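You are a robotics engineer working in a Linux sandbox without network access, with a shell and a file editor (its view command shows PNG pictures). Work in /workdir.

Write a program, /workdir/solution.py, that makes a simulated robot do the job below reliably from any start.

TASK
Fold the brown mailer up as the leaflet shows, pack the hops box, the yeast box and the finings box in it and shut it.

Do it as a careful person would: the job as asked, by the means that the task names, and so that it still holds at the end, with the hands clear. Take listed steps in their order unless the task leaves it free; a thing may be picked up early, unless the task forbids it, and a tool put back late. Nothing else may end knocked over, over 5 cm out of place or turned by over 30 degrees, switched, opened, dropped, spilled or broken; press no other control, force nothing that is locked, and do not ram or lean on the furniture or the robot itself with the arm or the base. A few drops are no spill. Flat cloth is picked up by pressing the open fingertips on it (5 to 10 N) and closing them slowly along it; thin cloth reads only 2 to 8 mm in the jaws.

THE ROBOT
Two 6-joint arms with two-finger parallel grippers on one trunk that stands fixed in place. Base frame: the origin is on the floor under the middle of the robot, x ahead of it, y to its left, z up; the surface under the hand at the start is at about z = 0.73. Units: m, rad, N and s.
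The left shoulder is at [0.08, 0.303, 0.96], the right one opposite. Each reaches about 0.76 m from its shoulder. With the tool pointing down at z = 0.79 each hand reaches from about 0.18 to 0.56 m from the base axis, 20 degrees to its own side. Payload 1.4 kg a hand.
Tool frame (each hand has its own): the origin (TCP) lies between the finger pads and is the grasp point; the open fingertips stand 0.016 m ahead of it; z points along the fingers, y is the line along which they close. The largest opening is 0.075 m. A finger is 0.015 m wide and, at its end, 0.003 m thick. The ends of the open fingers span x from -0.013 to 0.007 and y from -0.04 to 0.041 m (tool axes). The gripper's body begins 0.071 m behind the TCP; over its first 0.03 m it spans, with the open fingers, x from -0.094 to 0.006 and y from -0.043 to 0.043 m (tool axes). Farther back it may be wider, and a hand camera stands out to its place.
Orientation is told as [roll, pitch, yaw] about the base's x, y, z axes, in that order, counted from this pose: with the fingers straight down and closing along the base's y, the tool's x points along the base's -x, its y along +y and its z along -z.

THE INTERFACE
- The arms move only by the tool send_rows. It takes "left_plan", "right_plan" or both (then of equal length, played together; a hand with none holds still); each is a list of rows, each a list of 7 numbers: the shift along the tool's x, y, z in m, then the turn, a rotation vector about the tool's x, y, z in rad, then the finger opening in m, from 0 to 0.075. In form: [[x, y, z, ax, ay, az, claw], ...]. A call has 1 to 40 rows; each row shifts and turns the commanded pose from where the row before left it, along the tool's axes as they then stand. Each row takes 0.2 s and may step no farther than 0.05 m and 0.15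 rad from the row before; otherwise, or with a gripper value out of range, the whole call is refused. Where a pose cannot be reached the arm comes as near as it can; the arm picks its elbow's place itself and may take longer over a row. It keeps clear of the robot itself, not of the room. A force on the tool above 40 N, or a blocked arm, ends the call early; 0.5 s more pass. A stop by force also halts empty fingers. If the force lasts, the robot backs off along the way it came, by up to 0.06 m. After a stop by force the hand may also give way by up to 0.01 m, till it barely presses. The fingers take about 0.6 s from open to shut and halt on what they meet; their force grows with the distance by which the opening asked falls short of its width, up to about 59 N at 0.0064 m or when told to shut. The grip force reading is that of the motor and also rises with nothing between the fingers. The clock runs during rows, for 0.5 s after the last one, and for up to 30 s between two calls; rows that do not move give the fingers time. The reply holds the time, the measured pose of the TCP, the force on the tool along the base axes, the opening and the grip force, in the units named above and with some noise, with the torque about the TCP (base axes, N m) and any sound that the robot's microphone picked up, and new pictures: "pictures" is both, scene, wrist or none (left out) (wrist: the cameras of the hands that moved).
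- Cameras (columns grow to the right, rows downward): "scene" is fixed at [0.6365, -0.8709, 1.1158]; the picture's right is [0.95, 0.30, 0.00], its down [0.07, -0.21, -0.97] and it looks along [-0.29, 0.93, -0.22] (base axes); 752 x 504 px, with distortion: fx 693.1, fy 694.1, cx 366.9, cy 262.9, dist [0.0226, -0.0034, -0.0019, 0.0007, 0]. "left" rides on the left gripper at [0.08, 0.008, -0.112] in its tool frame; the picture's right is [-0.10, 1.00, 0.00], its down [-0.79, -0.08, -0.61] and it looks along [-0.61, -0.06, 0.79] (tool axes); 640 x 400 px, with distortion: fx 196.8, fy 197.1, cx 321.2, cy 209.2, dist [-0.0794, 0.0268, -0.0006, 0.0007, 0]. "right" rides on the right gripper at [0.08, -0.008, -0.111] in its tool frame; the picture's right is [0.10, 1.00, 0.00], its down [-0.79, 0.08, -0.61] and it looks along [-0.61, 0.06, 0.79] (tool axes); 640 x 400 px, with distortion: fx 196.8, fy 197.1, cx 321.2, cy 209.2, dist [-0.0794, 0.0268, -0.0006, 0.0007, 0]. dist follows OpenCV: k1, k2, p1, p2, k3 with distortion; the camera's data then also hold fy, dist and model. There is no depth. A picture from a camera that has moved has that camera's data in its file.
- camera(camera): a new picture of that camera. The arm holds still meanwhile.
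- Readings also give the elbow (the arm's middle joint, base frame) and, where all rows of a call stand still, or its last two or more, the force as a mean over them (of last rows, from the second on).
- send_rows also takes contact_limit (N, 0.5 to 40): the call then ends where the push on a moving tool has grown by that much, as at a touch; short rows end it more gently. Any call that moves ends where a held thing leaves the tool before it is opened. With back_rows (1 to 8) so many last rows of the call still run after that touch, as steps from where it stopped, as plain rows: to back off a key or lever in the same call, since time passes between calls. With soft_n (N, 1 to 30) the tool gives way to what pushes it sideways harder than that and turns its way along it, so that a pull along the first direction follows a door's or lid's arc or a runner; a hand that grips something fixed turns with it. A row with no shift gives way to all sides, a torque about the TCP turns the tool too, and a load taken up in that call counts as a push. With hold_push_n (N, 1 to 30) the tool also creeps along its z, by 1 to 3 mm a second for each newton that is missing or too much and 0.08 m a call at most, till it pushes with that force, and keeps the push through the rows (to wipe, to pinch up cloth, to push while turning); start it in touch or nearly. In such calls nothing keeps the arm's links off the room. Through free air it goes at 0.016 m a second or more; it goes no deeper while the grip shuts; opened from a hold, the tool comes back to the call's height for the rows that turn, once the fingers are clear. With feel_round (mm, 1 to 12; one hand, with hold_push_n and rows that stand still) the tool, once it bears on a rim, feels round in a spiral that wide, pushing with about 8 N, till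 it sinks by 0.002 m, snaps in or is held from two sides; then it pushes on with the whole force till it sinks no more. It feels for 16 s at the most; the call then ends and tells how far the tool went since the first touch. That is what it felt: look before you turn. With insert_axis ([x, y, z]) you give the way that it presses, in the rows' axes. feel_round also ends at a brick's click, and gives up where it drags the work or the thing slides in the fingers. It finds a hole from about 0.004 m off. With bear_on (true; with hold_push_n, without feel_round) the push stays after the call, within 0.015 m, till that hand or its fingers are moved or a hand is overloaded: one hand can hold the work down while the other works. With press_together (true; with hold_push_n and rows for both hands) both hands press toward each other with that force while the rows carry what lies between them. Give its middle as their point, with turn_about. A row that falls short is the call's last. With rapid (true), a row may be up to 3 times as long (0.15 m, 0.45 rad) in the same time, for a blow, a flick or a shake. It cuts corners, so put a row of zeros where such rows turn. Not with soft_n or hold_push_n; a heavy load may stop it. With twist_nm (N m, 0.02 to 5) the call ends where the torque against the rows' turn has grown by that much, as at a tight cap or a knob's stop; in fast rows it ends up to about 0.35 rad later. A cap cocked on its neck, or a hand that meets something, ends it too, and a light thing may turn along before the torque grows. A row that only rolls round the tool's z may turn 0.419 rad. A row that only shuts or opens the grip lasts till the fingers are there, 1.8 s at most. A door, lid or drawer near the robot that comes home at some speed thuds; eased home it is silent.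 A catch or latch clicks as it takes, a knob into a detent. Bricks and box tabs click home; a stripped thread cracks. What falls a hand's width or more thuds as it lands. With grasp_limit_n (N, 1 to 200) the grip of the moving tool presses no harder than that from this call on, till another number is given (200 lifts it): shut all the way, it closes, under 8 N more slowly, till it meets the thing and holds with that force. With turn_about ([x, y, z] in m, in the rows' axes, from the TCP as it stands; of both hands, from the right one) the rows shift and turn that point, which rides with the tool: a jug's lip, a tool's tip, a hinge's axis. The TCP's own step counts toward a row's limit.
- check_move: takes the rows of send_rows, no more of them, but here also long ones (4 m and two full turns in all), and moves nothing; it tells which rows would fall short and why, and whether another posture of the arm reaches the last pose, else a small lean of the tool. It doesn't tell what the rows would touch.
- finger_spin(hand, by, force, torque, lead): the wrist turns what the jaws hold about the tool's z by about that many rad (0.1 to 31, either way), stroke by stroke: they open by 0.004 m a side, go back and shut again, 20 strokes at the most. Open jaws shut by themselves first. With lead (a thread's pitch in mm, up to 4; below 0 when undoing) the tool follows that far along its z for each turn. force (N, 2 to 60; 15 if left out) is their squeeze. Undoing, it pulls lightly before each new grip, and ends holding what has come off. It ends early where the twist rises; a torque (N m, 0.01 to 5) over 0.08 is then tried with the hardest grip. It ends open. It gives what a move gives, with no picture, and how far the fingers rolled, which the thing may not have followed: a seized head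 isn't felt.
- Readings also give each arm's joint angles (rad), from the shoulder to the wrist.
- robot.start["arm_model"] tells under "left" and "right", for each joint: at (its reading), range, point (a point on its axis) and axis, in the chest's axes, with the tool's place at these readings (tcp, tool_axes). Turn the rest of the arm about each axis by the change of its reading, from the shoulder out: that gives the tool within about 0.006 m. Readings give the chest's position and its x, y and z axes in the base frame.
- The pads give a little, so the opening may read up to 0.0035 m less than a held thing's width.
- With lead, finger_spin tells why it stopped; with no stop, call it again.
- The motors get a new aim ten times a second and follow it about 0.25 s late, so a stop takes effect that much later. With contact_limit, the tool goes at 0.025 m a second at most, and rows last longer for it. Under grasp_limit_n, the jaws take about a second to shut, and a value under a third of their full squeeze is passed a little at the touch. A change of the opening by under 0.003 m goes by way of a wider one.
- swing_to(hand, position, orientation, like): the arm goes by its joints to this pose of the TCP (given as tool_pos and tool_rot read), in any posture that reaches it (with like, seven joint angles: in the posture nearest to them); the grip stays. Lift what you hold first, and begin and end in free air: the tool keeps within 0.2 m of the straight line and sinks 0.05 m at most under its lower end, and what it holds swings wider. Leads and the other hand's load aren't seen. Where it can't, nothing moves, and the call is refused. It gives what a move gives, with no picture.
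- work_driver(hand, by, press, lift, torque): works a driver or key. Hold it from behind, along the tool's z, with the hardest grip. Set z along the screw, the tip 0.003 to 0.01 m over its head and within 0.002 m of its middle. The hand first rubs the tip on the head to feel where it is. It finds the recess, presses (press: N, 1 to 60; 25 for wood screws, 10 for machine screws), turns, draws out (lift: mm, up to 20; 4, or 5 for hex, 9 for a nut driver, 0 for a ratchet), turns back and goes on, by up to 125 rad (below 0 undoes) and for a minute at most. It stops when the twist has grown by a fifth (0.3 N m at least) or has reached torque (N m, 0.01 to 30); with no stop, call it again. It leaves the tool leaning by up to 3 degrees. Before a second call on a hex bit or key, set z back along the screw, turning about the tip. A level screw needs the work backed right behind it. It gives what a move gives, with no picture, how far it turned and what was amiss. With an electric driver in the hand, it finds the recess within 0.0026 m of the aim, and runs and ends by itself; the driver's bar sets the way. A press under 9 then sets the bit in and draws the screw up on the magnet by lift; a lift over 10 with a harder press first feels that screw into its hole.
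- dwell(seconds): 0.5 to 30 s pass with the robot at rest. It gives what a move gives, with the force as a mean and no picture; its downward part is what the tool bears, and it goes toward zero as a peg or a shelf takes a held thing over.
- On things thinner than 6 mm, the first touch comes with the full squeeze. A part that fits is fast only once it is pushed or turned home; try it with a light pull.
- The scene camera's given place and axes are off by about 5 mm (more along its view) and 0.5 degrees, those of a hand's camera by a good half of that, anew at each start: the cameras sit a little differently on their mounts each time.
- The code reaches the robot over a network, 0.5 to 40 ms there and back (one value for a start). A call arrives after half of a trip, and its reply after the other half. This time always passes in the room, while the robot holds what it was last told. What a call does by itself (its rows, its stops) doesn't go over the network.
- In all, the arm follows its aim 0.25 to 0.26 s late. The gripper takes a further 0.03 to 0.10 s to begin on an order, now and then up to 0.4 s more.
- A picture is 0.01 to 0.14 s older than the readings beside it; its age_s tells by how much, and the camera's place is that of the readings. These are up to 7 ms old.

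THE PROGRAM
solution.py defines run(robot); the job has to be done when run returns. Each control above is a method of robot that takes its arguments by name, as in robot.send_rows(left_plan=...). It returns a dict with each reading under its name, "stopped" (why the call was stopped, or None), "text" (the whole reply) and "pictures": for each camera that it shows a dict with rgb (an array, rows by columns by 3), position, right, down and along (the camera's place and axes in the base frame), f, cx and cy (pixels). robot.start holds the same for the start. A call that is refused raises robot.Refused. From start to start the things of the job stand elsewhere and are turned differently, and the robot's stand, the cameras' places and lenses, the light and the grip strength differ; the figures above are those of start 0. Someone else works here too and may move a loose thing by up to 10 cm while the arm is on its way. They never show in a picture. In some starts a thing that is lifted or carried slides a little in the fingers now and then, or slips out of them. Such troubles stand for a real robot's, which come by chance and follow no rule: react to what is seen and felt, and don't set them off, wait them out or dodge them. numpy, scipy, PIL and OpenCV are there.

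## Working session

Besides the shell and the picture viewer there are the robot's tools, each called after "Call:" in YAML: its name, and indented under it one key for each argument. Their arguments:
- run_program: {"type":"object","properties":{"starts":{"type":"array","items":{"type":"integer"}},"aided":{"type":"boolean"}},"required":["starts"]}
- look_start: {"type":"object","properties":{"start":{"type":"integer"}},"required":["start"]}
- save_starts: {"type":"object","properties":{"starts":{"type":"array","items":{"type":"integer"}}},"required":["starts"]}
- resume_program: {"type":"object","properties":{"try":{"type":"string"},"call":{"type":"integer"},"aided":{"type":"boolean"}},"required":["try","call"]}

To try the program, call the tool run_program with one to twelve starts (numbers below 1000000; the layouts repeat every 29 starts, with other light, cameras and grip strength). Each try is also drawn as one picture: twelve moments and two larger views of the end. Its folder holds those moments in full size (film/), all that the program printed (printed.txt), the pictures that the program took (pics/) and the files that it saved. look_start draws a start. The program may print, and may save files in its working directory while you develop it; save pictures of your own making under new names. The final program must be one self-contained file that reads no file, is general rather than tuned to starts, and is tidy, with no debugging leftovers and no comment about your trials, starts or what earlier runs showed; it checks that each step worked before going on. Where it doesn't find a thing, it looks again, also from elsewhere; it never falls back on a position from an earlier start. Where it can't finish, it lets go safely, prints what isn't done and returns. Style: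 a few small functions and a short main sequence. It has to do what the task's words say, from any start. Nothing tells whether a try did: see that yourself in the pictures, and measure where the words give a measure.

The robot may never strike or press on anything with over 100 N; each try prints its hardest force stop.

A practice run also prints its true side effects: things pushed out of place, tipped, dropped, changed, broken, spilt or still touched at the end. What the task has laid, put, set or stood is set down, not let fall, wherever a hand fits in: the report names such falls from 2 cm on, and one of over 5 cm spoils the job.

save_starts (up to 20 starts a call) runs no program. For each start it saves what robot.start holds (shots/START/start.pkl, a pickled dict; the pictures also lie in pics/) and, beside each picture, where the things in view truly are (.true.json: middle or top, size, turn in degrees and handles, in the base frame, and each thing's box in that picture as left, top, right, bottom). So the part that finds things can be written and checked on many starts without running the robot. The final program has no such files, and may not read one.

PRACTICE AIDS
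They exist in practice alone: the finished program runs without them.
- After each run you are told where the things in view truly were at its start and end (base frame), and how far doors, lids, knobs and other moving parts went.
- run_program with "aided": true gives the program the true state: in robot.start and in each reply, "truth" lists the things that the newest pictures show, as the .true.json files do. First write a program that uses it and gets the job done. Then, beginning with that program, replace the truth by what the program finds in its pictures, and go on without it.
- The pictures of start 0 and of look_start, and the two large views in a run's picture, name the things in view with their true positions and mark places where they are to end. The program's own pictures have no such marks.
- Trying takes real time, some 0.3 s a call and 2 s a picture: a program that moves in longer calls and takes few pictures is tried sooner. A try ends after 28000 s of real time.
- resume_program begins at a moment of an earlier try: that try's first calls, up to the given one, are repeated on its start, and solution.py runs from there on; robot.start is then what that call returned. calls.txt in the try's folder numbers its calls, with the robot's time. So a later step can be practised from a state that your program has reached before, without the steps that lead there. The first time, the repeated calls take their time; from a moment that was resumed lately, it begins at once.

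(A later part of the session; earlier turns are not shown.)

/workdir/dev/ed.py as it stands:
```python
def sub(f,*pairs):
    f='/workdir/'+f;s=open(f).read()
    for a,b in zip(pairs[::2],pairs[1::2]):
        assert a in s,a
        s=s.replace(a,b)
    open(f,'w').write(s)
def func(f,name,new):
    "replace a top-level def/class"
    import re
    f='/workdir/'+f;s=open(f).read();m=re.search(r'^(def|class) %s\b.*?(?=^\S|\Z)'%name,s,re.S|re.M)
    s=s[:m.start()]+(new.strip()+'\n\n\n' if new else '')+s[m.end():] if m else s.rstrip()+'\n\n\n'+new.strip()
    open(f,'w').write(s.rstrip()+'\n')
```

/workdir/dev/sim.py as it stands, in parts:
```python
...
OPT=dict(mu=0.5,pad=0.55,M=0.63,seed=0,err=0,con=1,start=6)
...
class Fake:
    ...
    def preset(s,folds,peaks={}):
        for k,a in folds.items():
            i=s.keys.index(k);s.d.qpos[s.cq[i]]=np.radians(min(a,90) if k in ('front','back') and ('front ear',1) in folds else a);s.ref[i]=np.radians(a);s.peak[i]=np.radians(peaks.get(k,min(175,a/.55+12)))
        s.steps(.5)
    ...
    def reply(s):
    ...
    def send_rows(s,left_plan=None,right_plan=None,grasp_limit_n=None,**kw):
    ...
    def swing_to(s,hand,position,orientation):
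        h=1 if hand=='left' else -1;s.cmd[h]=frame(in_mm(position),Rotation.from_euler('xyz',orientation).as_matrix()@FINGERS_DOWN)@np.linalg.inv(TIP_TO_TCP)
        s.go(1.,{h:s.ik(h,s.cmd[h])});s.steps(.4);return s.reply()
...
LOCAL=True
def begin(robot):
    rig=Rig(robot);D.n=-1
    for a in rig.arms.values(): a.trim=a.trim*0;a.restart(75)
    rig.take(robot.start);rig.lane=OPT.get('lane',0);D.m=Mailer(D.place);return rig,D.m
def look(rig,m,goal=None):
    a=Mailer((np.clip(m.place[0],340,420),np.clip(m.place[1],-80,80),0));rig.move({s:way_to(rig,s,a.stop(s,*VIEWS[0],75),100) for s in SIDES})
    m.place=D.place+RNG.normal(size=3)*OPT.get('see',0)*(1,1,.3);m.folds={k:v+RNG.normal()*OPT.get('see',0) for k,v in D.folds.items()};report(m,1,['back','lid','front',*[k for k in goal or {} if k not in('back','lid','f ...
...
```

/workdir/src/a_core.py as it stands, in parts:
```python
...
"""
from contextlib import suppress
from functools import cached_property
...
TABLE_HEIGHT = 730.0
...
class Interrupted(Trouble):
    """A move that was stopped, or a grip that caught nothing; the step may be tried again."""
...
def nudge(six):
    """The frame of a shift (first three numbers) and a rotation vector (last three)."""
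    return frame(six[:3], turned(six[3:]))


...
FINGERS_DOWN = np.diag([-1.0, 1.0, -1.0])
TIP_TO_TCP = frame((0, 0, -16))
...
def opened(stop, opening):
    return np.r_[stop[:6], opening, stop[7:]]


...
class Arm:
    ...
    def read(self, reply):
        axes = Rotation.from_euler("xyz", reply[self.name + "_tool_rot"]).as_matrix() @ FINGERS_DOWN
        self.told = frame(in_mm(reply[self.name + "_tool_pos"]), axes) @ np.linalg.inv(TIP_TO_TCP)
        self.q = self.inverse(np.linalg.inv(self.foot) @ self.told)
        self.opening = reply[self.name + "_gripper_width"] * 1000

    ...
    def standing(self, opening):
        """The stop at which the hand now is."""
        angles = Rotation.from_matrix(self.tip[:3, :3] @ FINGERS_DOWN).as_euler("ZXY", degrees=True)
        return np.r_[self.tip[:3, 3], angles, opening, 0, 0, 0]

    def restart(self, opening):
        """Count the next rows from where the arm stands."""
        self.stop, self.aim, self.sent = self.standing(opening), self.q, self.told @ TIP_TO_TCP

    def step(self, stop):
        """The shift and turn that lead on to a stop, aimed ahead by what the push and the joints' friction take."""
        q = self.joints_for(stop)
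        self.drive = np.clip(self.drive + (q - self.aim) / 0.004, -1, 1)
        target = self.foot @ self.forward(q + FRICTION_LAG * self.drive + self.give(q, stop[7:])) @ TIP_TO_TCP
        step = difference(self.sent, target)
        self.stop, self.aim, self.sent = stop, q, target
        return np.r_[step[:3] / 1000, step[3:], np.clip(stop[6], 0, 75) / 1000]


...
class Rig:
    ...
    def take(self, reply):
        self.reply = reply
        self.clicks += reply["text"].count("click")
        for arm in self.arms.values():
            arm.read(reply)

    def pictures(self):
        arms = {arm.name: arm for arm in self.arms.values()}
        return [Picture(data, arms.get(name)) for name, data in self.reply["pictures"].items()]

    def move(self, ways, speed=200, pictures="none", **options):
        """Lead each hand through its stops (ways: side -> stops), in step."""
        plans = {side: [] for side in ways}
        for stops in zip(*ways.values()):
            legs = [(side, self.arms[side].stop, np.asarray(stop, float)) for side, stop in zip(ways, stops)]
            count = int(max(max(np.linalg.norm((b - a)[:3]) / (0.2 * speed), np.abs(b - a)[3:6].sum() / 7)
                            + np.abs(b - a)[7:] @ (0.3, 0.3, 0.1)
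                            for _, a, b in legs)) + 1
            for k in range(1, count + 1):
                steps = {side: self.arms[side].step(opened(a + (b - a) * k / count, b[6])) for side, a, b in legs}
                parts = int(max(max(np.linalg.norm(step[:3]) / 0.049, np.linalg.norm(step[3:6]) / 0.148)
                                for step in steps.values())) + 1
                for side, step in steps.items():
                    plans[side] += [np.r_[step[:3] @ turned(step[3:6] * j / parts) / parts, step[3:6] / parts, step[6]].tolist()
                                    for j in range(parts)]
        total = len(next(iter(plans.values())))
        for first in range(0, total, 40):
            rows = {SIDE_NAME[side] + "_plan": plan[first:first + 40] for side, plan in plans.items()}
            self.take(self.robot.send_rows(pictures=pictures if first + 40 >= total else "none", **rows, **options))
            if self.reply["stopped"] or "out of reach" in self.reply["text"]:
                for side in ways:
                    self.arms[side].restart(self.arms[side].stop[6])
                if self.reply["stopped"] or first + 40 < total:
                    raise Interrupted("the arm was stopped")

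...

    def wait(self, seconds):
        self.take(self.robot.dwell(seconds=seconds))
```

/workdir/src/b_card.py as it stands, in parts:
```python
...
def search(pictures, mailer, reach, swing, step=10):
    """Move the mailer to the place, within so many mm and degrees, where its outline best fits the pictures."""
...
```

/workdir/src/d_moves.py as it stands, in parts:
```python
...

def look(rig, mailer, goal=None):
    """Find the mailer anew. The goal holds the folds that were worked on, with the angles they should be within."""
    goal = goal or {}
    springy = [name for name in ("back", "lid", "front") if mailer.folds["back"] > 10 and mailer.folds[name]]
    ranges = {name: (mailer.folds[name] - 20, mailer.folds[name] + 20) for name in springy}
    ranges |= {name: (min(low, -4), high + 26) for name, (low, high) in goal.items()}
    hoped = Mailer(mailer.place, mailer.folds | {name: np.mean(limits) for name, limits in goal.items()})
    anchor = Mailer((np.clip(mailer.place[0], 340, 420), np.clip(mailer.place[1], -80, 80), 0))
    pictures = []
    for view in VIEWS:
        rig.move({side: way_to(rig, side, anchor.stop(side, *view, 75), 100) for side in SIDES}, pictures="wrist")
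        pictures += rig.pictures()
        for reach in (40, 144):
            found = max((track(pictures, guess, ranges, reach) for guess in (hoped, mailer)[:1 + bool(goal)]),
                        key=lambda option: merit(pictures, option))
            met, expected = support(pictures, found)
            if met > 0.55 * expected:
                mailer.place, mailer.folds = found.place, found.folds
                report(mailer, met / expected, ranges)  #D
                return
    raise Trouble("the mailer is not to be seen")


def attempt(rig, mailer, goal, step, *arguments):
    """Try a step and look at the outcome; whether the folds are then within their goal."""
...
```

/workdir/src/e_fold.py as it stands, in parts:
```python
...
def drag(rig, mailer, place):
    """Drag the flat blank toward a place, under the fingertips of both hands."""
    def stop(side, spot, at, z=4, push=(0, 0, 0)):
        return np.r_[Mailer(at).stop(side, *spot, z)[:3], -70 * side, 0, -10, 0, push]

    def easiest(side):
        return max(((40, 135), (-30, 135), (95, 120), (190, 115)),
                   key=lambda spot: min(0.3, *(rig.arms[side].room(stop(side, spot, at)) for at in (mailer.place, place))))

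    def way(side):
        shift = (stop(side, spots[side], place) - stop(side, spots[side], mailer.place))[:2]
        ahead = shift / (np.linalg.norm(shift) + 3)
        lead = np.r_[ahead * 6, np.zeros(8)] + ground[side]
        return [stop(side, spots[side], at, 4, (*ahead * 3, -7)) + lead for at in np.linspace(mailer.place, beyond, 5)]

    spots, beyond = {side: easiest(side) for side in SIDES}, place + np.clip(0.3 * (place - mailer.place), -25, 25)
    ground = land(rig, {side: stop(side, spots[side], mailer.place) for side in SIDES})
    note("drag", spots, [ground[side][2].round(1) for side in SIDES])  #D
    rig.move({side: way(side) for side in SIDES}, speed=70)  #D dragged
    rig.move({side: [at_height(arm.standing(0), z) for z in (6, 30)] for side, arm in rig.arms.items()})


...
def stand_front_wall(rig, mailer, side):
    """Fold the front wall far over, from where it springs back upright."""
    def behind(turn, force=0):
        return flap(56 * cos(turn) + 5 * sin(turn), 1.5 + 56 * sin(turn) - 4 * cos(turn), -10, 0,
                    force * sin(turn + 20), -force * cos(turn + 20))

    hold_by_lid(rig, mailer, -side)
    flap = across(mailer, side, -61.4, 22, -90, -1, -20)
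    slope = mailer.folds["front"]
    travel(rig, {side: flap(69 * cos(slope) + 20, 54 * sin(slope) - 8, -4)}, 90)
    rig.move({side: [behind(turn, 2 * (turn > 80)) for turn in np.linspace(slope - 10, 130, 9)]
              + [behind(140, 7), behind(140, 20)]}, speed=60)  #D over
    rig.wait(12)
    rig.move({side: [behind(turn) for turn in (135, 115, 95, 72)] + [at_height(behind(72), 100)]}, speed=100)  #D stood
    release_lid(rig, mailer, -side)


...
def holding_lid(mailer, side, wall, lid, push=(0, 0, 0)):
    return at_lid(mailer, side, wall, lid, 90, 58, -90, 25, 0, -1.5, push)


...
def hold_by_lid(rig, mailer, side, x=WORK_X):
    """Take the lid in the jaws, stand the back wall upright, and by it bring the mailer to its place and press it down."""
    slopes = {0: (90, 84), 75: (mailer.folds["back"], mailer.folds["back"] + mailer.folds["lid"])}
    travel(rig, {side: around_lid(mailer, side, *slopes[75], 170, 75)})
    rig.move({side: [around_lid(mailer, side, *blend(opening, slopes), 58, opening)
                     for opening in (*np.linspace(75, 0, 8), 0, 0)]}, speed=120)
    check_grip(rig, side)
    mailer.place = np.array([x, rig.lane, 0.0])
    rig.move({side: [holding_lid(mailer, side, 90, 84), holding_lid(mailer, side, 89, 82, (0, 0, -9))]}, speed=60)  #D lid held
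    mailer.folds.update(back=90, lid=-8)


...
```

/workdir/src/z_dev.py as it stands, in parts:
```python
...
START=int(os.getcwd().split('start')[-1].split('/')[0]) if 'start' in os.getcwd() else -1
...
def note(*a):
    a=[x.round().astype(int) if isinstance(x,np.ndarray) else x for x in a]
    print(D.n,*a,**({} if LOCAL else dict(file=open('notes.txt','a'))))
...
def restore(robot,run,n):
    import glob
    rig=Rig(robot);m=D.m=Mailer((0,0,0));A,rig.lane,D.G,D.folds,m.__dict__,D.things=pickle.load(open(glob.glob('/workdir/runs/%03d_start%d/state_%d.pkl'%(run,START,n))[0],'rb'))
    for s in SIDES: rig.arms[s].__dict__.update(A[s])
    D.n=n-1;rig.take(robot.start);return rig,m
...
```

```bash
cd /workdir; for s in 0 14 17 21; do echo == $s; cut -c1-170 runs/051_start$s/notes.txt; done
```

```text
== 0
16 survey 24 0.68
== 14
16 survey 26 0.61
16 lane 325 -30
16 park hops [530  51  15] [655 200 -10] 8.344843352456223
17 hops [532  55  15] err [1 5 0] [530  51   5  15   0 -30  72]
21   set l e[-1 -2  1] w47 F3 m [0 0 0] 
24 look t78 0.88 [ 303 -147  -18] err [1 0 0] 
26 drag {1: (40, 135), -1: (40, 135)} [np.float64(-1.1), np.float64(-1.1)]
27   dragged l e[ 3 -6  0] w0 F8 r e[ -3 -10   0] w0 F11 m [ -7 111  15] 
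29 look t90 0.90 [329 -37  -2] err [-1  1  0] 
33   lifted l e[-3 -2 -3] w60 F12 r e[-9 -4 -4] w0 F29 m [ 1 -1  0] lw=35
35 look t107 0.88 [328 -38  -3] err [0 0 0] lw 9
39   pinched l e[2 1 1] w2 F7 r e[-5 -4  0] w66 F14 m [ 2  0 -1] tilt 1 BA=52 LI=8 lw=16
43   over l e[-2  1  2] w2 F13 r e[-3 -3 -1] w66 F17 m [-4 -2  0] LI=-27 lw=-14
47 look t152 0.79 [330 -37  -4] err [0 2 1] BA 74 LI 2
50   lid held l e[ 1  0 -3] w2 F10 m [-7 -2 -1] tilt 1 BA=82
52 look t168 0.74 [397 -30   0] err [-1  2  0] BA 75 LI 1
54   tipped l e[ 1 -1  1] w0 F8 m [ 4 -2  0] tilt 16 BA=63
55   # stopped in row 10 (right hand): the held thing left the tool; the commanded pose is now the measured one
55 interrupted raise_front_wall
58 look t186 0.75 [403 -32  -2] err [-1  1  0] BA 63 LI 1 FR 8
61   lid held l e[ 1  0 -3] w2 F8 m [-5 -5  0] BA=83
63 look t201 0.78 [398 -35   1] err [-1  0  0] BA 74 LI 2 FR 5
65   tipped l e[ 4 -1  3] w0 F8 m [4 0 0] tilt 16 FR=5 BA=63
66   # stopped in row 11 (right hand): the held thing left the tool; the commanded pose is now the measured one
66 interrupted raise_front_wall
67   # stopped in row 3 (right hand): the held thing left the tool; the commanded pose is now the measured one
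69 look t218 0.75 [405 -34   0] err [0 1 0] BA 57 LI -0 FR 13
72   lid held l e[-1  3 -6] w2 F8 m [-9 -6 -1] BA=82
74 look t232 0.76 [394 -33   0] err [0 3 0] BA 75 LI 0 FR 13
76   tipped l e[-1  0 -1] w0 F4 m [ 3 -3  0] tilt 16 FR=12 BA=63
77   pinched r e[5 2 5] w2 F2 m [-4 -3 -2] tilt 10 FR=39 BA=56 LI=-3
79   bent r e[10  5  1] w2 F5 m [21  4  0] tilt 11 FR=93 BA=57 LI=-3
82 look t260 0.75 [344 -30  -1] err [0 1 0] BA 60 LI -0 FR 54
85   lid held l e[-3  5 -4] w2 F9 m [-12  -4  -1] BA=82
87   over l e[-3  5 -4] w2 F8 r e[-10  -5  -5] w0 F19 m [-9 -4  0] FR=141 BA=82 lfe=-7 rfe=-7
89   stood l e[-3  4 -3] w2 F8 r e[3 2 2] w0 F3 m [-10  -4   0] FR=86 BA=82 lfe=-7 rfe=-7
91 look t298 0.72 [354 -32   0] err [0 2 0] BA 74 LI 2 FR 85
96   ear l e[-7  6 -1] w66 F16 r e[0 2 3] w0 F5 m [ 0 -2 -1] FR=86 BA=67 lfe=-7 rbe=154
100   ear l e[-7  6 -1] w66 F14 r e[ 0 -1  2] w2 F5 m [ 0 -2 -1] FR=85 BA=67 lfe=-7 rfe=160
103 look t350 0.75 [353 -34   0] err [-1  0  0] BA 66 LI 2 FR 83 rbe 89 rfe 92
108   ear l e[-2  0  0] w0 F6 r e[-3 -2 -1] w66 F14 m [1 0 0] FR=84 BA=69 lbe=153
112   ear l e[-1 -2  2] w2 F5 r e[-4 -2 -1] w66 F13 m [-1  0  2] FR=82 BA=68 lfe=161
115 look t405 0.80 [350 -33   1] err [-1  0  1] BA 67 LI 0 FR 83 lbe 90 lfe 95
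118   lid held r e[ 0 -2 -2] w2 F10 m [-7  0 -1] FR=83 BA=82
120   tilted r e[ 1 -2 -1] w2 F7 m [-5 -1 -2] tilt 8 BA=80 ro=7
122   under l e[0 3 1] w0 F6 r e[-1  0 -1] w2 F6 m [-8  3 -1] tilt 1 BA=83 lo=21 lt=9 li=8
124   rolled l e[0 3 1] w15 F7 r e[-1 -1 -2] w2 F5 m [-7  2 -1] FR=84 BA=83 lt=70 li=103
125   down l e[-1  3  0] w9 F22 r e[-1 -1 -2] w2 F6 m [-7  2 -1] FR=84 BA=83 lt=69 li=111
130   pressed l e[-5  3 -2] w40 F6 r e[ 0 -1 -2] w2 F7 m [-7  1 -1] FR=84 lo=36 lt=34 li=51
131   down l e[-3  4 -2] w2 F10 r e[-1 -1 -2] w2 F6 m [-7  1 -1] FR=84 BA=83 lo=16 lt=41 li=60
131 interrupted roll_side
134 look t455 0.72 [357 -27   0] err [-1  3  0] BA 76 LI 1 FR 85 lo 15 lt 8 li 91(+33)
137   lid held r e[ 0 -2 -2] w2 F8 m [-6 -5  0] BA=83 lt=39 li=58
139   tilted r e[ 1 -1  0] w2 F7 m [-3 -7 -2] tilt 8 BA=81 lo=16 lt=39 li=58 ro=7
141   under l e[0 1 2] w0 F6 r e[-2 -1 -2] w2 F7 m [-11  -2  -1] tilt 1 BA=82 lo=16 lt=39 li=58
143   rolled l e[-4  3  0] w17 F2 r e[-2 -1 -2] w2 F5 m [-11  -2  -1] FR=84 BA=82 lo=16 li=60
144   down l e[-5  3 -3] w2 F12 r e[-2  0 -2] w2 F5 m [-11  -2  -1] FR=84 BA=82 lo=16 li=60
144 interrupted roll_side
147 look t494 0.71 [353 -30   0] err [-1  3  1] BA 75 LI 2 FR 84 lo 16 lt 8 li 87(+31)
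150   lid held r e[ 0 -1 -1] w2 F8 m [-8 -2  0] tilt 1 BA=82 lt=39 li=56
152   tilted r e[ 1 -2  0] w2 F7 m [-4 -5 -2] tilt 8 BA=80 lo=16 lt=39 li=56
154   under l e[0 2 3] w0 F5 r e[-2  0 -1] w2 F4 m [-12   0  -1] tilt 1 BA=82 lo=16 lt=39 li=56
156   rolled l e[-5  3 -1] w21 F1 r e[-2 -1 -2] w2 F7 m [-12  -1  -1] FR=84 BA=81 lo=16 li=57
157   down l e[-6  3 -5] w3 F12 r e[-2  0 -2] w2 F8 m [-12  -1  -1] FR=84 BA=82 lo=16 li=57
157 interrupted roll_side
160 look t533 0.70 [352 -28   0] err [-1  3  1] BA 76 LI 1 FR 84 lo 16 lt -0 li 96(+40)
== 17
16 survey 28 0.54
16 lane 325 0
16 park finings [ 700 -302  109] [ 660 -300    0] 0.0
17 finings None err None [ 700 -302    5  -47    0  -50   75]
21 finings None err None [ 700 -303    5  -48    0  -50   75]
25 finings None err None [ 692 -243    7  -49    5  -50   75]
29 finings [ 680 -237  107] err [-11   4  -1] [ 692 -243    7  -49    5  -50   75]
31   # stopped in row 10 (right hand): the held thing left the tool; the commanded pose is now the measured one
33 finings None err None [ 680 -237    7  -49    5  -45   75]
37 finings [ 631 -258  -15] err [ 2 -1  0] [ 630 -258    5  -18    0  -30   62]
41   set r e[ 3 -9  0] w37 F11 m [ 4 -2  0] 
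44 look t152 0.89 [407  -8 -36] err [0 1 0] 
46 drag {1: (40, 135), -1: (40, 135)} [np.float64(-0.4), np.float64(-1.3)]
47   dragged l e[20  8  1] w0 F6 r e[ -3 -10  -1] w0 F17 m [-51 -14  22] 
49 look t164 0.88 [356  13 -14] err [0 1 0] 
51 drag {1: (40, 135), -1: (40, 135)} [np.float64(-0.6), np.float64(-1.4)]
52   dragged l e[23  3  1] w0 F9 r e[-8  7 -1] w0 F16 m [-15 -12   8] 
54 look t175 0.84 [338   5  -6] err [0 0 0] 
58   lifted l e[ 1 -1 -3] w61 F13 r e[-9 -5 -7] w0 F34 m [0 0 1] lw=35
60 look t190 0.79 [337   6  -6] err [0 1 0] lw 10
64   pinched l e[5 2 0] w2 F7 r e[-1  4 -1] w66 F22 m [1 0 0] BA=50 LI=11 lw=16
68   over l e[-2 -1  2] w2 F15 r e[-10   5  -1] w65 F28 m [-3 -1  1] LI=-30 lw=-14
72 look t234 0.77 [355   5 -10] err [1 0 0] BA 75 LI -10
75   lid held l e[ 0  2 -3] w2 F11 m [-5 -3  1] BA=89 LI=-8
77 look t249 0.80 [400  -2   1] err [0 0 0] BA 74 LI -9
79   tipped l e[3 1 0] w0 F7 m [3 0 0] tilt 17 BA=64 LI=-13
80   # stopped in row 10 (right hand): the held thing left the tool; the commanded pose is now the measured one
80 interrupted raise_front_wall
83 look t266 0.77 [406  -1  -2] err [1 2 0] BA 63 LI -11 FR 8
86   lid held l e[ 3  1 -3] w3 F9 m [  1 -15   1] BA=90 LI=-8
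88 look t281 0.77 [407 -14   1] err [1 0 0] BA 76 LI -7 FR 7
90   tipped l e[1 3 1] w0 F8 m [2 0 0] tilt 17 FR=7 BA=64 LI=-11
91   # stopped in row 11 (right hand): the held thing left the tool; the commanded pose is now the measured one
91 interrupted raise_front_wall
92   # stopped in row 3 (right hand): the held thing left the tool; the commanded pose is now the measured one
94 look t298 0.76 [409 -13  -1] err [1 2 0] BA 57 LI -9 FR 14
97   lid held l e[ 0  1 -5] w2 F9 m [ -2 -12   0] BA=90 LI=-8
99 look t313 0.76 [404 -11   0] err [1 1 0] BA 76 LI -8 FR 14
101   tipped l e[-1  0  1] w0 F7 m [ 3 -1  0] tilt 17 FR=13 BA=64 LI=-11
102   pinched r e[6 1 6] w2 F2 m [-5 -2 -3] tilt 12 FR=38 BA=58 LI=-12
104   bent r e[14  5  2] w2 F4 m [24  6  1] tilt 13 FR=90 BA=58
107 look t341 0.75 [345   1   0] err [ 0  1 -1] BA 60 LI -8 FR 52
110   lid held l e[-1  2 -4] w2 F9 m [-2 -9  0] BA=90 LI=-7
112   over l e[ 0  2 -5] w2 F7 r e[-4 -4 -6] w0 F12 m [ 4 -9  0] FR=136 BA=94 LI=-11
114   stood l e[-1  3 -4] w2 F8 r e[3 4 2] w0 F3 m [ 4 -9  0] FR=82 BA=94 LI=-12
116 look t378 0.75 [369  -6   0] err [0 2 0] BA 74 LI -7 FR 80
121   ear l e[-3  3 -1] w66 F18 r e[1 2 4] w0 F5 m [ 0 -2  0] FR=82 BA=68 LI=-11 rbe=154
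125   ear l e[-3  3 -1] w66 F17 r e[ 0 -1  1] w2 F5 m [ 0 -2  0] FR=80 BA=68 rfe=159
128 look t431 0.78 [369  -8   0] err [0 0 0] BA 66 LI -7 FR 78 rbe 89 rfe 92
133   ear l e[-1 -1  1] w0 F6 r e[-2 -2 -1] w66 F11 m [0 0 0] FR=79 BA=68 LI=-11 lbe=155
137   ear l e[ 3 -2  1] w2 F3 r e[-2  0 -1] w66 F10 m [1 1 0] FR=75 BA=67 lfe=159
140 look t485 0.74 [370  -6  -1] err [ 0  1 -1] BA 67 LI -9 FR 76 lbe 92 lfe 94
143   lid held r e[-1  0  0] w2 F11 m [1 8 0] FR=77 BA=90 LI=-7
145   tilted r e[ 0 -1  1] w2 F3 m [ 6  5 -2] tilt 8 BA=89 LI=-8 ro=7
147   under l e[ 2  2 -1] w0 F6 r e[ 0 -1  0] w2 F6 m [5 8 0] BA=92 LI=-9 lo=24 lt=10 li=9
149   rolled l e[4 2 6] w32 F25 r e[ 1 -1  0] w2 F5 m [5 8 0] FR=78 BA=91 LI=-8 lt=44 li=111
150   down l e[3 4 0] w19 F23 r e[ 1 -1  0] w2 F6 m [5 8 0] FR=79 BA=91 LI=-8 lt=52 li=118
150 interrupted roll_side
153 look t522 0.74 [369   7  -2] err [ 1  1 -1] BA 75 LI -6 FR 79 lo 51 lt -5(-35) li 99(+35)
156   lid held r e[1 0 2] w2 F8 m [6 3 0] tilt 1 BA=92 LI=-9 lt=31 li=64
158   tilted r e[1 0 2] w2 F6 m [10  1 -1] tilt 9 BA=91 LI=-10 lo=49 lt=31 ro=9
160   under l e[2 2 1] w0 F4 r e[-2  1  2] w2 F6 m [1 5 0] tilt 1 BA=92 LI=-10 lo=49 lt=31 li=64
162   rolled l e[ 1 -1  0] w18 F4 r e[-1  0  1] w2 F6 m [3 1 0] FR=82 BA=92 LI=-10 lo=31 lt=52 li=123
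163   down l e[ 0  0 -2] w2 F16 r e[-1  0  1] w2 F5 m [3 1 0] FR=82 BA=92 LI=-10 lo=26 lt=51 li=122
163 interrupted roll_side
166 look t561 0.75 [361   2  -1] err [0 2 0] BA 75 LI -6 FR 82 lo 24 lt 27(-3) li 73
169   lid held r e[0 0 1] w2 F8 m [4 1 0] BA=91 LI=-8 lt=30 li=72
171   tilted r e[ 1 -1  1] w2 F3 m [ 8 -1 -2] tilt 8 BA=90 LI=-9 lo=23 lt=30 li=72 ro=8
173   under l e[3 1 1] w0 F5 r e[-1  0  1] w2 F9 m [1 3 1] tilt 1 BA=91 LI=-9 lo=23 lt=30 li=72
175   rolled l e[3 0 1] w17 F3 r e[-1  0  0] w2 F6 m [2 3 0] FR=82 BA=92 LI=-10 lo=12 lt=42 li=109
176   down l e[ 3  2 -2] w3 F18 r e[-1  0  0] w2 F5 m [2 3 0] FR=82 BA=92 LI=-10 lo=20 lt=31 li=72
176 interrupted roll_side
179 look t599 0.78 [366   2  -2] err [0 2 0] BA 75 LI -6 FR 81 lo 21 lt 34(+6) li 61(-7)
== 21
16 survey 26 0.54
16 lane 295 0
16 park yeast [ 486 -250  -20] [ 530 -225    9] 0.0
17 yeast [ 485 -251  157] err [-2 -3 -2] [ 486 -250    5  -20    0  -25   68]
21   set r e[-2 -1  0] w44 F3 m [0 0 0] 
23 park finings [544 -93  84] [ 640 -220    8] 1.0620040893554688
24 finings [541 -95  88] err [-2 -3  0] [544 -93   5  84   0 -25  62]
28   set r e[-1 -1  1] w37 F3 m [0 0 0] 
31 look t97 0.72 [253  34   4] err [-1 -1  0] 
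33 drag {1: (40, 135), -1: (40, 135)} [np.float64(-0.6), np.float64(-0.8)]
34   dragged l e[-7  8  0] w0 F10 r e[-13   9  -1] w0 F17 m [ 42 -33  -4] 
36 look t108 0.88 [296   1   0] err [-1 -3  0] 
40   lifted l e[-1  0 -2] w60 F12 r e[-8 -3 -6] w0 F30 m [1 3 0] lw=37
42 look t124 0.86 [295   2  -1] err [-1 -2 -1] lw 8
45   # stopped in row 5 (left hand): the force on the tool passed its limit at 40 N (the readings are from after the stop); the commanded pose is now the measured one
45 interrupted stand_back_wall
48 look t142 0.85 [296   2  -1] err [-1 -2  0] BA -1 LI 2
52   lifted l e[-2 -7 -2] w60 F10 r e[-8 -3 -4] w0 F29 m [1 2 0] lw=51
54 look t159 0.86 [294   3  -1] err [-2 -1  0] lw 23
58   pinched l e[ 3  2 -1] w2 F6 r e[-7 -6 -2] w66 F30 m [3 2 0] BA=49 LI=13 lw=16
62   over l e[-3  0  2] w2 F16 r e[-7 -3 -1] w66 F30 m [0 1 0] LI=-31 lw=-15
66 look t203 0.80 [302   2  -3] err [-1 -2  0] BA 75 LI -10
69   lid held l e[-6  0 -2] w2 F11 m [-7 -5  0] tilt 1 BA=89 LI=-8
71 look t220 0.78 [398  -6   0] err [ 0 -3  0] BA 75 LI -9
73   tipped l e[-3  0  1] w0 F8 m [3 3 0] tilt 17 BA=65 LI=-14
74   # stopped in row 10 (right hand): the held thing left the tool; the commanded pose is now the measured one
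74 interrupted raise_front_wall
77 look t237 0.74 [400  -6  -1] err [-2 -1  0] BA 61 LI -10 FR 6
80   lid held l e[-4  0 -3] w2 F9 m [ -4 -10   0] BA=91 LI=-10 lw=3
82 look t252 0.76 [400 -12   0] err [-1 -2  0] BA 76 LI -10 FR 6
84   tipped l e[0 0 3] w0 F8 m [5 2 0] tilt 16 FR=6 BA=65 LI=-14 lw=3
85   pinched r e[6 2 6] w2 F4 m [ 0  2 -2] tilt 10 FR=40 BA=58 LI=-15 lw=3
87   bent r e[9 6 0] w2 F4 m [19  7  0] tilt 9 FR=96 BA=58 LI=-15
90 look t280 0.69 [343  -2  -1] err [-1 -2 -1] BA 60 LI -11 FR 55
93   lid held l e[-5  0 -2] w2 F10 m [ -1 -12   0] BA=92 LI=-11
95   over l e[-6  0 -2] w2 F9 r e[-12  -6 -11] w0 F15 m [  0 -12   1] FR=138 BA=94 LI=-14 lfe=-3 rfe=-3
97   stood l e[-6  0 -2] w2 F8 r e[0 2 0] w0 F3 m [  0 -12   1] FR=83 BA=95 LI=-14
99 look t318 0.77 [363 -13   0] err [-2 -1 -1] BA 74 LI -10 FR 83
104   ear l e[-6  1 -1] w66 F14 r e[0 2 1] w0 F6 m [2 1 1] FR=83 BA=68 LI=-14 rbe=155
108   ear l e[-7  1 -1] w66 F15 r e[ 0 -1 -1] w2 F4 m [1 1 0] FR=83 BA=68 rfe=159
111 look t370 0.76 [362 -14   0] err [-2 -2  0] BA 67 LI -10 FR 82 rbe 89 rfe 92
116   ear l e[-1 -3  4] w0 F5 r e[-8 -2 -1] w66 F24 m [2 2 0] FR=82 BA=69 LI=-14 lbe=154
120   # left hand out of reach, row 33 (row 33: the arm would meet the other arm; short by 0.002 m and 0.052 rad)
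120   ear l e[0 0 0] w2 F7 r e[-8 -2 -1] w66 F26 m [0 3 1] FR=83 BA=69 lfe=158
123 look t425 0.75 [361 -13   1] err [-2 -3  0] BA 67 LI -11 FR 84 lbe 90 lfe 95
126   lid held r e[-4 -1 -6] w2 F9 m [-2 12  0] FR=83 BA=91 LI=-10
128   tilted r e[-1 -2 -6] w2 F7 m [ 5  9 -2] tilt 8 BA=90 LI=-11 ro=7
130   under l e[ 2  0 -3] w0 F5 r e[-1 -2 -6] w2 F7 m [ 4 12  0] BA=92 LI=-11 lo=26 lt=10 li=9
132   rolled l e[-1  8 -2] w21 F6 r e[ 0 -1 -6] w2 F8 m [ 3 12  0] FR=83 BA=91 LI=-10 lt=73 lw=-3
133   down l e[-2 10 -4] w9 F27 r e[ 0 -2 -6] w2 F6 m [ 3 12  0] FR=83 BA=91 LI=-10 lt=68 li=112 lw=-3
138   pressed l e[-5  0 -5] w40 F5 r e[-5 -3 -8] w2 F6 m [-22  12  -1] BA=77 lo=50 lt=38 li=60 lw=-3
139   down l e[-4  8 -8] w2 F14 r e[-9 -3 -8] w2 F6 m [-22  12  -1] FR=82 BA=83 LI=-6 lo=12 lt=56 li=104 lw=-3
139 interrupted roll_side
142 look t474 0.74 [340  12  -1] err [ 0 -2  0] BA 76 LI 3 FR 82 lo 15 lt 9 li 92(+30)
145   lid held r e[ 1 -2 -6] w2 F9 m [-5  0  0] BA=82 li=62 lw=-3
147   tilted r e[ 2 -2 -4] w2 F3 m [-2 -1 -2] tilt 9 BA=80 lo=16 li=62 lw=-3 ro=9
149   under l e[ 1 -2 -2] w0 F6 r e[-1  0 -5] w2 F8 m [-12   4   0] tilt 1 BA=81 lo=16 li=62 lw=-3
151   rolled l e[-3 -1 -4] w14 F5 r e[-1 -1 -6] w2 F7 m [-12   4   0] tilt 1 FR=82 BA=81 lo=16 li=62 lw=-3
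152   down l e[-4  1 -8] w2 F9 r e[-1  0 -6] w2 F7 m [-12   4   0] FR=82 BA=81 lo=16 li=62 lw=-3
152 interrupted roll_side
155 look t513 0.70 [353   2   0] err [ 0 -1  0] BA 79 LI 2 FR 82 lo 15 lt 9 li 91(+30)
158   lid held r e[ 0 -2 -5] w2 F11 m [-9  2  0] tilt 1 BA=80 li=62 lw=-3
160   tilted r e[ 1 -1 -4] w2 F2 m [-6  1 -2] tilt 9 BA=78 lo=16 li=62 lw=-3 ro=8
162   under l e[ 1 -4 -3] w0 F4 r e[-1 -1 -5] w2 F10 m [-14   4   0] BA=80 lo=16 li=62 lw=-3
164   rolled l e[-3 -2 -5] w17 F3 r e[-2 -1 -5] w2 F7 m [-13   4   0] FR=82 BA=80 lo=16 li=62 lw=-3
165   down l e[-2  1 -7] w2 F7 r e[-2 -1 -5] w2 F7 m [-13   4   0] FR=82 BA=81 lo=16 li=62 lw=-3
165 interrupted roll_side
168 look t552 0.73 [351   2  -1] err [ 0 -2 -1] BA 79 LI 2 FR 82 lo 19(+4) lt 6 li 88(+26)
```

```bash
cd /workdir/dev
python - <<'E'
from ed import *
sub('src/a_core.py','''        self.stop, self.aim, self.sent = self.standing(opening), self.q, self.told @ TIP_TO_TCP
''','''        self.stop, self.aim, self.sent = self.standing(opening), self.q, self.told @ TIP_TO_TCP
        self.adrift, self.behind = True, False
''','''"""The shift and turn that lead on to a stop, aimed''','''"""The row that leads on toward a stop, aimed''','''        self.stop, self.aim, self.sent = stop, q, target
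        return np.r_[step[:3] / 1000, step[3:], np.clip(stop[6], 0, 75) / 1000]
''','''        rows = max(1, np.linalg.norm(step[:3]) / 49, np.linalg.norm(step[3:]) / 0.148)
        self.stop, self.aim, self.sent, self.behind = stop, q, self.sent @ nudge(step / rows), rows > 1
        return np.r_[step[:3] / rows / 1000, step[3:] / rows, np.clip(stop[6], 0, 75) / 1000].tolist()
''','from contextlib','import re\nfrom contextlib')
s=open('../src/a_core.py').read();i=s.index('    def move(self, ways');j=s.index('    def wait(')
s=s[:i]+'''    def path(self, ways, speed):
        """The hands' stops for each row of a move."""
        starts = [self.arms[side].stop for side in ways]
        for ends in zip(*ways.values()):
            legs = np.abs(np.subtract(ends, starts))
            rows = np.maximum(np.linalg.norm(legs[:, :3], axis=1) / (0.2 * speed), legs[:, 3:6].sum(1) / 7)
            for share in np.linspace(0, 1, int(max(rows + legs[:, 7:] @ (0.3, 0.3, 0.1))) + 2)[1:]:
                yield [opened(a + (b - a) * share, b[6]) for a, b in zip(starts, ends)]
            starts = ends

    def move(self, ways, speed=200, pictures="none", **options):
        """Lead each hand through its stops (ways: side -> stops), in step.

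        The robot also stops where card gives way between the jaws; such a move is taken up again."""
        arms, path = [self.arms[side] for side in ways], list(self.path(ways, speed))
        while path:
            plans, done = {arm.name + "_plan": [] for arm in arms}, [0]
            while done[-1] < len(path) and len(done) <= 40:
                for arm, stop in zip(arms, path[done[-1]]):
                    plans[arm.name + "_plan"].append(arm.step(stop))
                done.append(done[-1] + (not any(arm.behind for arm in arms)))
            self.take(self.robot.send_rows(pictures=pictures if done[-1] == len(path) else "none", **plans, **options))
            cut = re.search(r"stopped in row (\\d+).*left the tool", self.reply["text"])
            for arm in arms:
                if self.reply["stopped"] or arm.name + " hand out of reach" in self.reply["text"]:
                    arm.restart(arm.stop[6])
            if self.reply["stopped"] and "left the tool" not in self.reply["text"]:
                raise Interrupted("the arm was stopped")
            path = path[done[int(cut[1]) if cut else -1]:]

    def swing(self, side, stop):
        """Go to a stop in free air by the joints; this also fixes the pose that rows count from."""
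        arm = self.arms[side]
        arm.adrift, arm.behind = False, True
        while arm.behind:
            arm.step(opened(stop, arm.stop[6]))
        position = (arm.sent[:3, 3] + (0, 0, TABLE_HEIGHT)) / 1000
        angles = Rotation.from_matrix(arm.sent[:3, :3] @ FINGERS_DOWN).as_euler("xyz")
        self.take(self.robot.swing_to(hand=arm.name, position=position.tolist(), orientation=angles.tolist()))

'''+s[j:];open('../src/a_core.py','w').write(s)
sub('src/d_moves.py','def look(rig, mailer, goal=None):','def look(rig, mailer, goal=None, sides=SIDES):',
'''100) for side in SIDES}, pictures="wrist")
        pictures += rig.pictures()
''','''100) for side in sides}, pictures="wrist")
        pictures += rig.pictures()
        for side in sides:
            if rig.arms[side].adrift:
                rig.swing(side, anchor.stop(side, *view))
''')
sub('dev/sim.py','def look(rig,m,goal=None):','def look(rig,m,goal=None,sides=SIDES):','75),100) for s in SIDES})','75),100) for s in sides})')
sub('src/e_fold.py','(*ahead * 3, -7)','(*ahead * 4, -7)','''    note("drag", spots, [ground[side][2].round(1) for side in SIDES])  #D
''','','''    rig.move({side: [holding_lid(mailer, side, 90, 84), holding_lid(mailer, side, 89, 82, (0, 0, -9))]}, speed=60)  #D lid held
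    mailer.folds.update(back=90, lid=-8)
''','''    lid = 90 + np.clip(mailer.folds["lid"], -8, 0)
    rig.move({side: [holding_lid(mailer, side, 90, lid), holding_lid(mailer, side, 89, lid - 1, (0, 0, -9))]}, speed=60)  #D lid held
    mailer.folds["back"] = 89
''','''    hold_by_lid(rig, mailer, -side)
''','''    hold_by_lid(rig, mailer, -side)
    look(rig, mailer, sides=[side])
''')
E
cat > x22.py <<'E'
def trial(robot):
    if LOCAL:
        fo=dict(front=OPT.get('fr',78),back=78,lid=OPT.get('li',-9))|{(k,h):OPT.get('ear',91) for h in SIDES for k in('front ear','back ear')}
        robot.preset(fo,dict(front=138,back=135,lid=30));robot.start=robot.reply();rig,m=begin(robot);look(rig,m)
    else: rig,m=restore(robot,51,{14:115,17:140,21:123}[START])
    for side in SIDES[:1 if LOCAL else 2]:
        wall = {(name, side): (70, 110) for name in ("outer", "top", "inner")}
        if not attempt(rig,m,wall,roll_side,side): break
E
./par "x22 365 0 0" fr=76 "fr=82 li=1"
```

```text
== fr=76
1 look t4 1.00 [365   0   0] err [0 0 0] BA 78 LI -9 FR 76
4   lid held r e[0 0 0] w3 F0 m [0 0 0] FR=76 BA=90 LI=-9
5 look t12 1.00 [365   0   0] err [0 0 0] BA 90 LI -10 FR 76
7   tilted r e[0 0 0] w3 F0 m [ 3  0 -2] tilt 9 FR=76 BA=88 LI=-8 ro=8
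9   under l e[0 0 0] w-0 F0 r e[0 0 0] w3 F0 m [0 0 0] FR=76 BA=89 LI=-8 lo=21 lt=10 li=9
11   # l_backear:l_outer 7, l_frontear:l_top 741, l_frontear:l_inner 716
11   rolled l e[  4 -14  23] w42 F0 r e[-1 -1  0] w3 F0 m [ 1 -1  0] FR=76 BA=91 LI=-10 lt=25 li=109
12   # l_frontear:l_top 673, l_frontear:l_inner 769
12   down l e[  8 -20  24] w45 F0 r e[ 0 -3  0] w3 F0 m [ 2 -1 -1] FR=75 BA=91 LI=-11 lt=23 li=109
12 interrupted roll_side
13   # l_frontear:l_top 636, l_frontear:l_inner 680, l_backear:l_outer 3, l_frontear:l_outer 4
15 look t38 1.00 [364   1  -1] err [0 0 0] BA 82 LI -8 FR 75 lo 49 lt 25 li 57
sim 39 s in 9 s
== fr=82 li=1
1 look t4 1.00 [365   0   0] err [0 0 0] BA 78 LI 1 FR 82
4   lid held r e[ 1  0 -1] w3 F0 m [-8  0  0] FR=82 BA=81 LI=8
5 look t12 1.00 [357   0   0] err [0 0 0] BA 81 LI 9 FR 82
7   tilted r e[ 1 -1 -1] w3 F0 m [-1  1 -2] tilt 9 FR=82 BA=83 LI=-3 ro=8
9   under l e[1 0 0] w-0 F0 r e[ 0  0 -1] w3 F0 m [-1  1  0] FR=82 BA=82 LI=8 lo=22 lt=10 li=9
10   # l_frontear:l_outer 1
11   # l_frontear:l_outer 3, l_backear:l_outer 7, l_backear:l_top 617, l_backear:l_inner 388, l_frontear:l_inner 4
11   rolled l e[ 3 -6 12] w30 F0 r e[ 1 -1 -2] w3 F0 m [ 0  1 -1] FR=82 BA=80 LI=9 lt=41 li=113
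12   # l_frontear:l_outer 7, l_frontear:l_inner 39, l_backear:l_top 601, l_backear:l_inner 451, l_frontear:l_top 22
12   down l e[ 5 -9 10] w27 F0 r e[ 2 -2 -2] w3 F0 m [ 1  0 -1] FR=82 BA=81 LI=8 lt=45 li=114
12 interrupted roll_side
13   # l_frontear:l_top 17, l_frontear:l_inner 27, l_backear:l_outer 4, l_backear:l_top 523, l_backear:l_inner 214
15 look t38 1.00 [358   0  -1] err [0 0 0] BA 81 LI 3 FR 82 lo 48 lt 31 li 63
sim 38 s in 10 s
```

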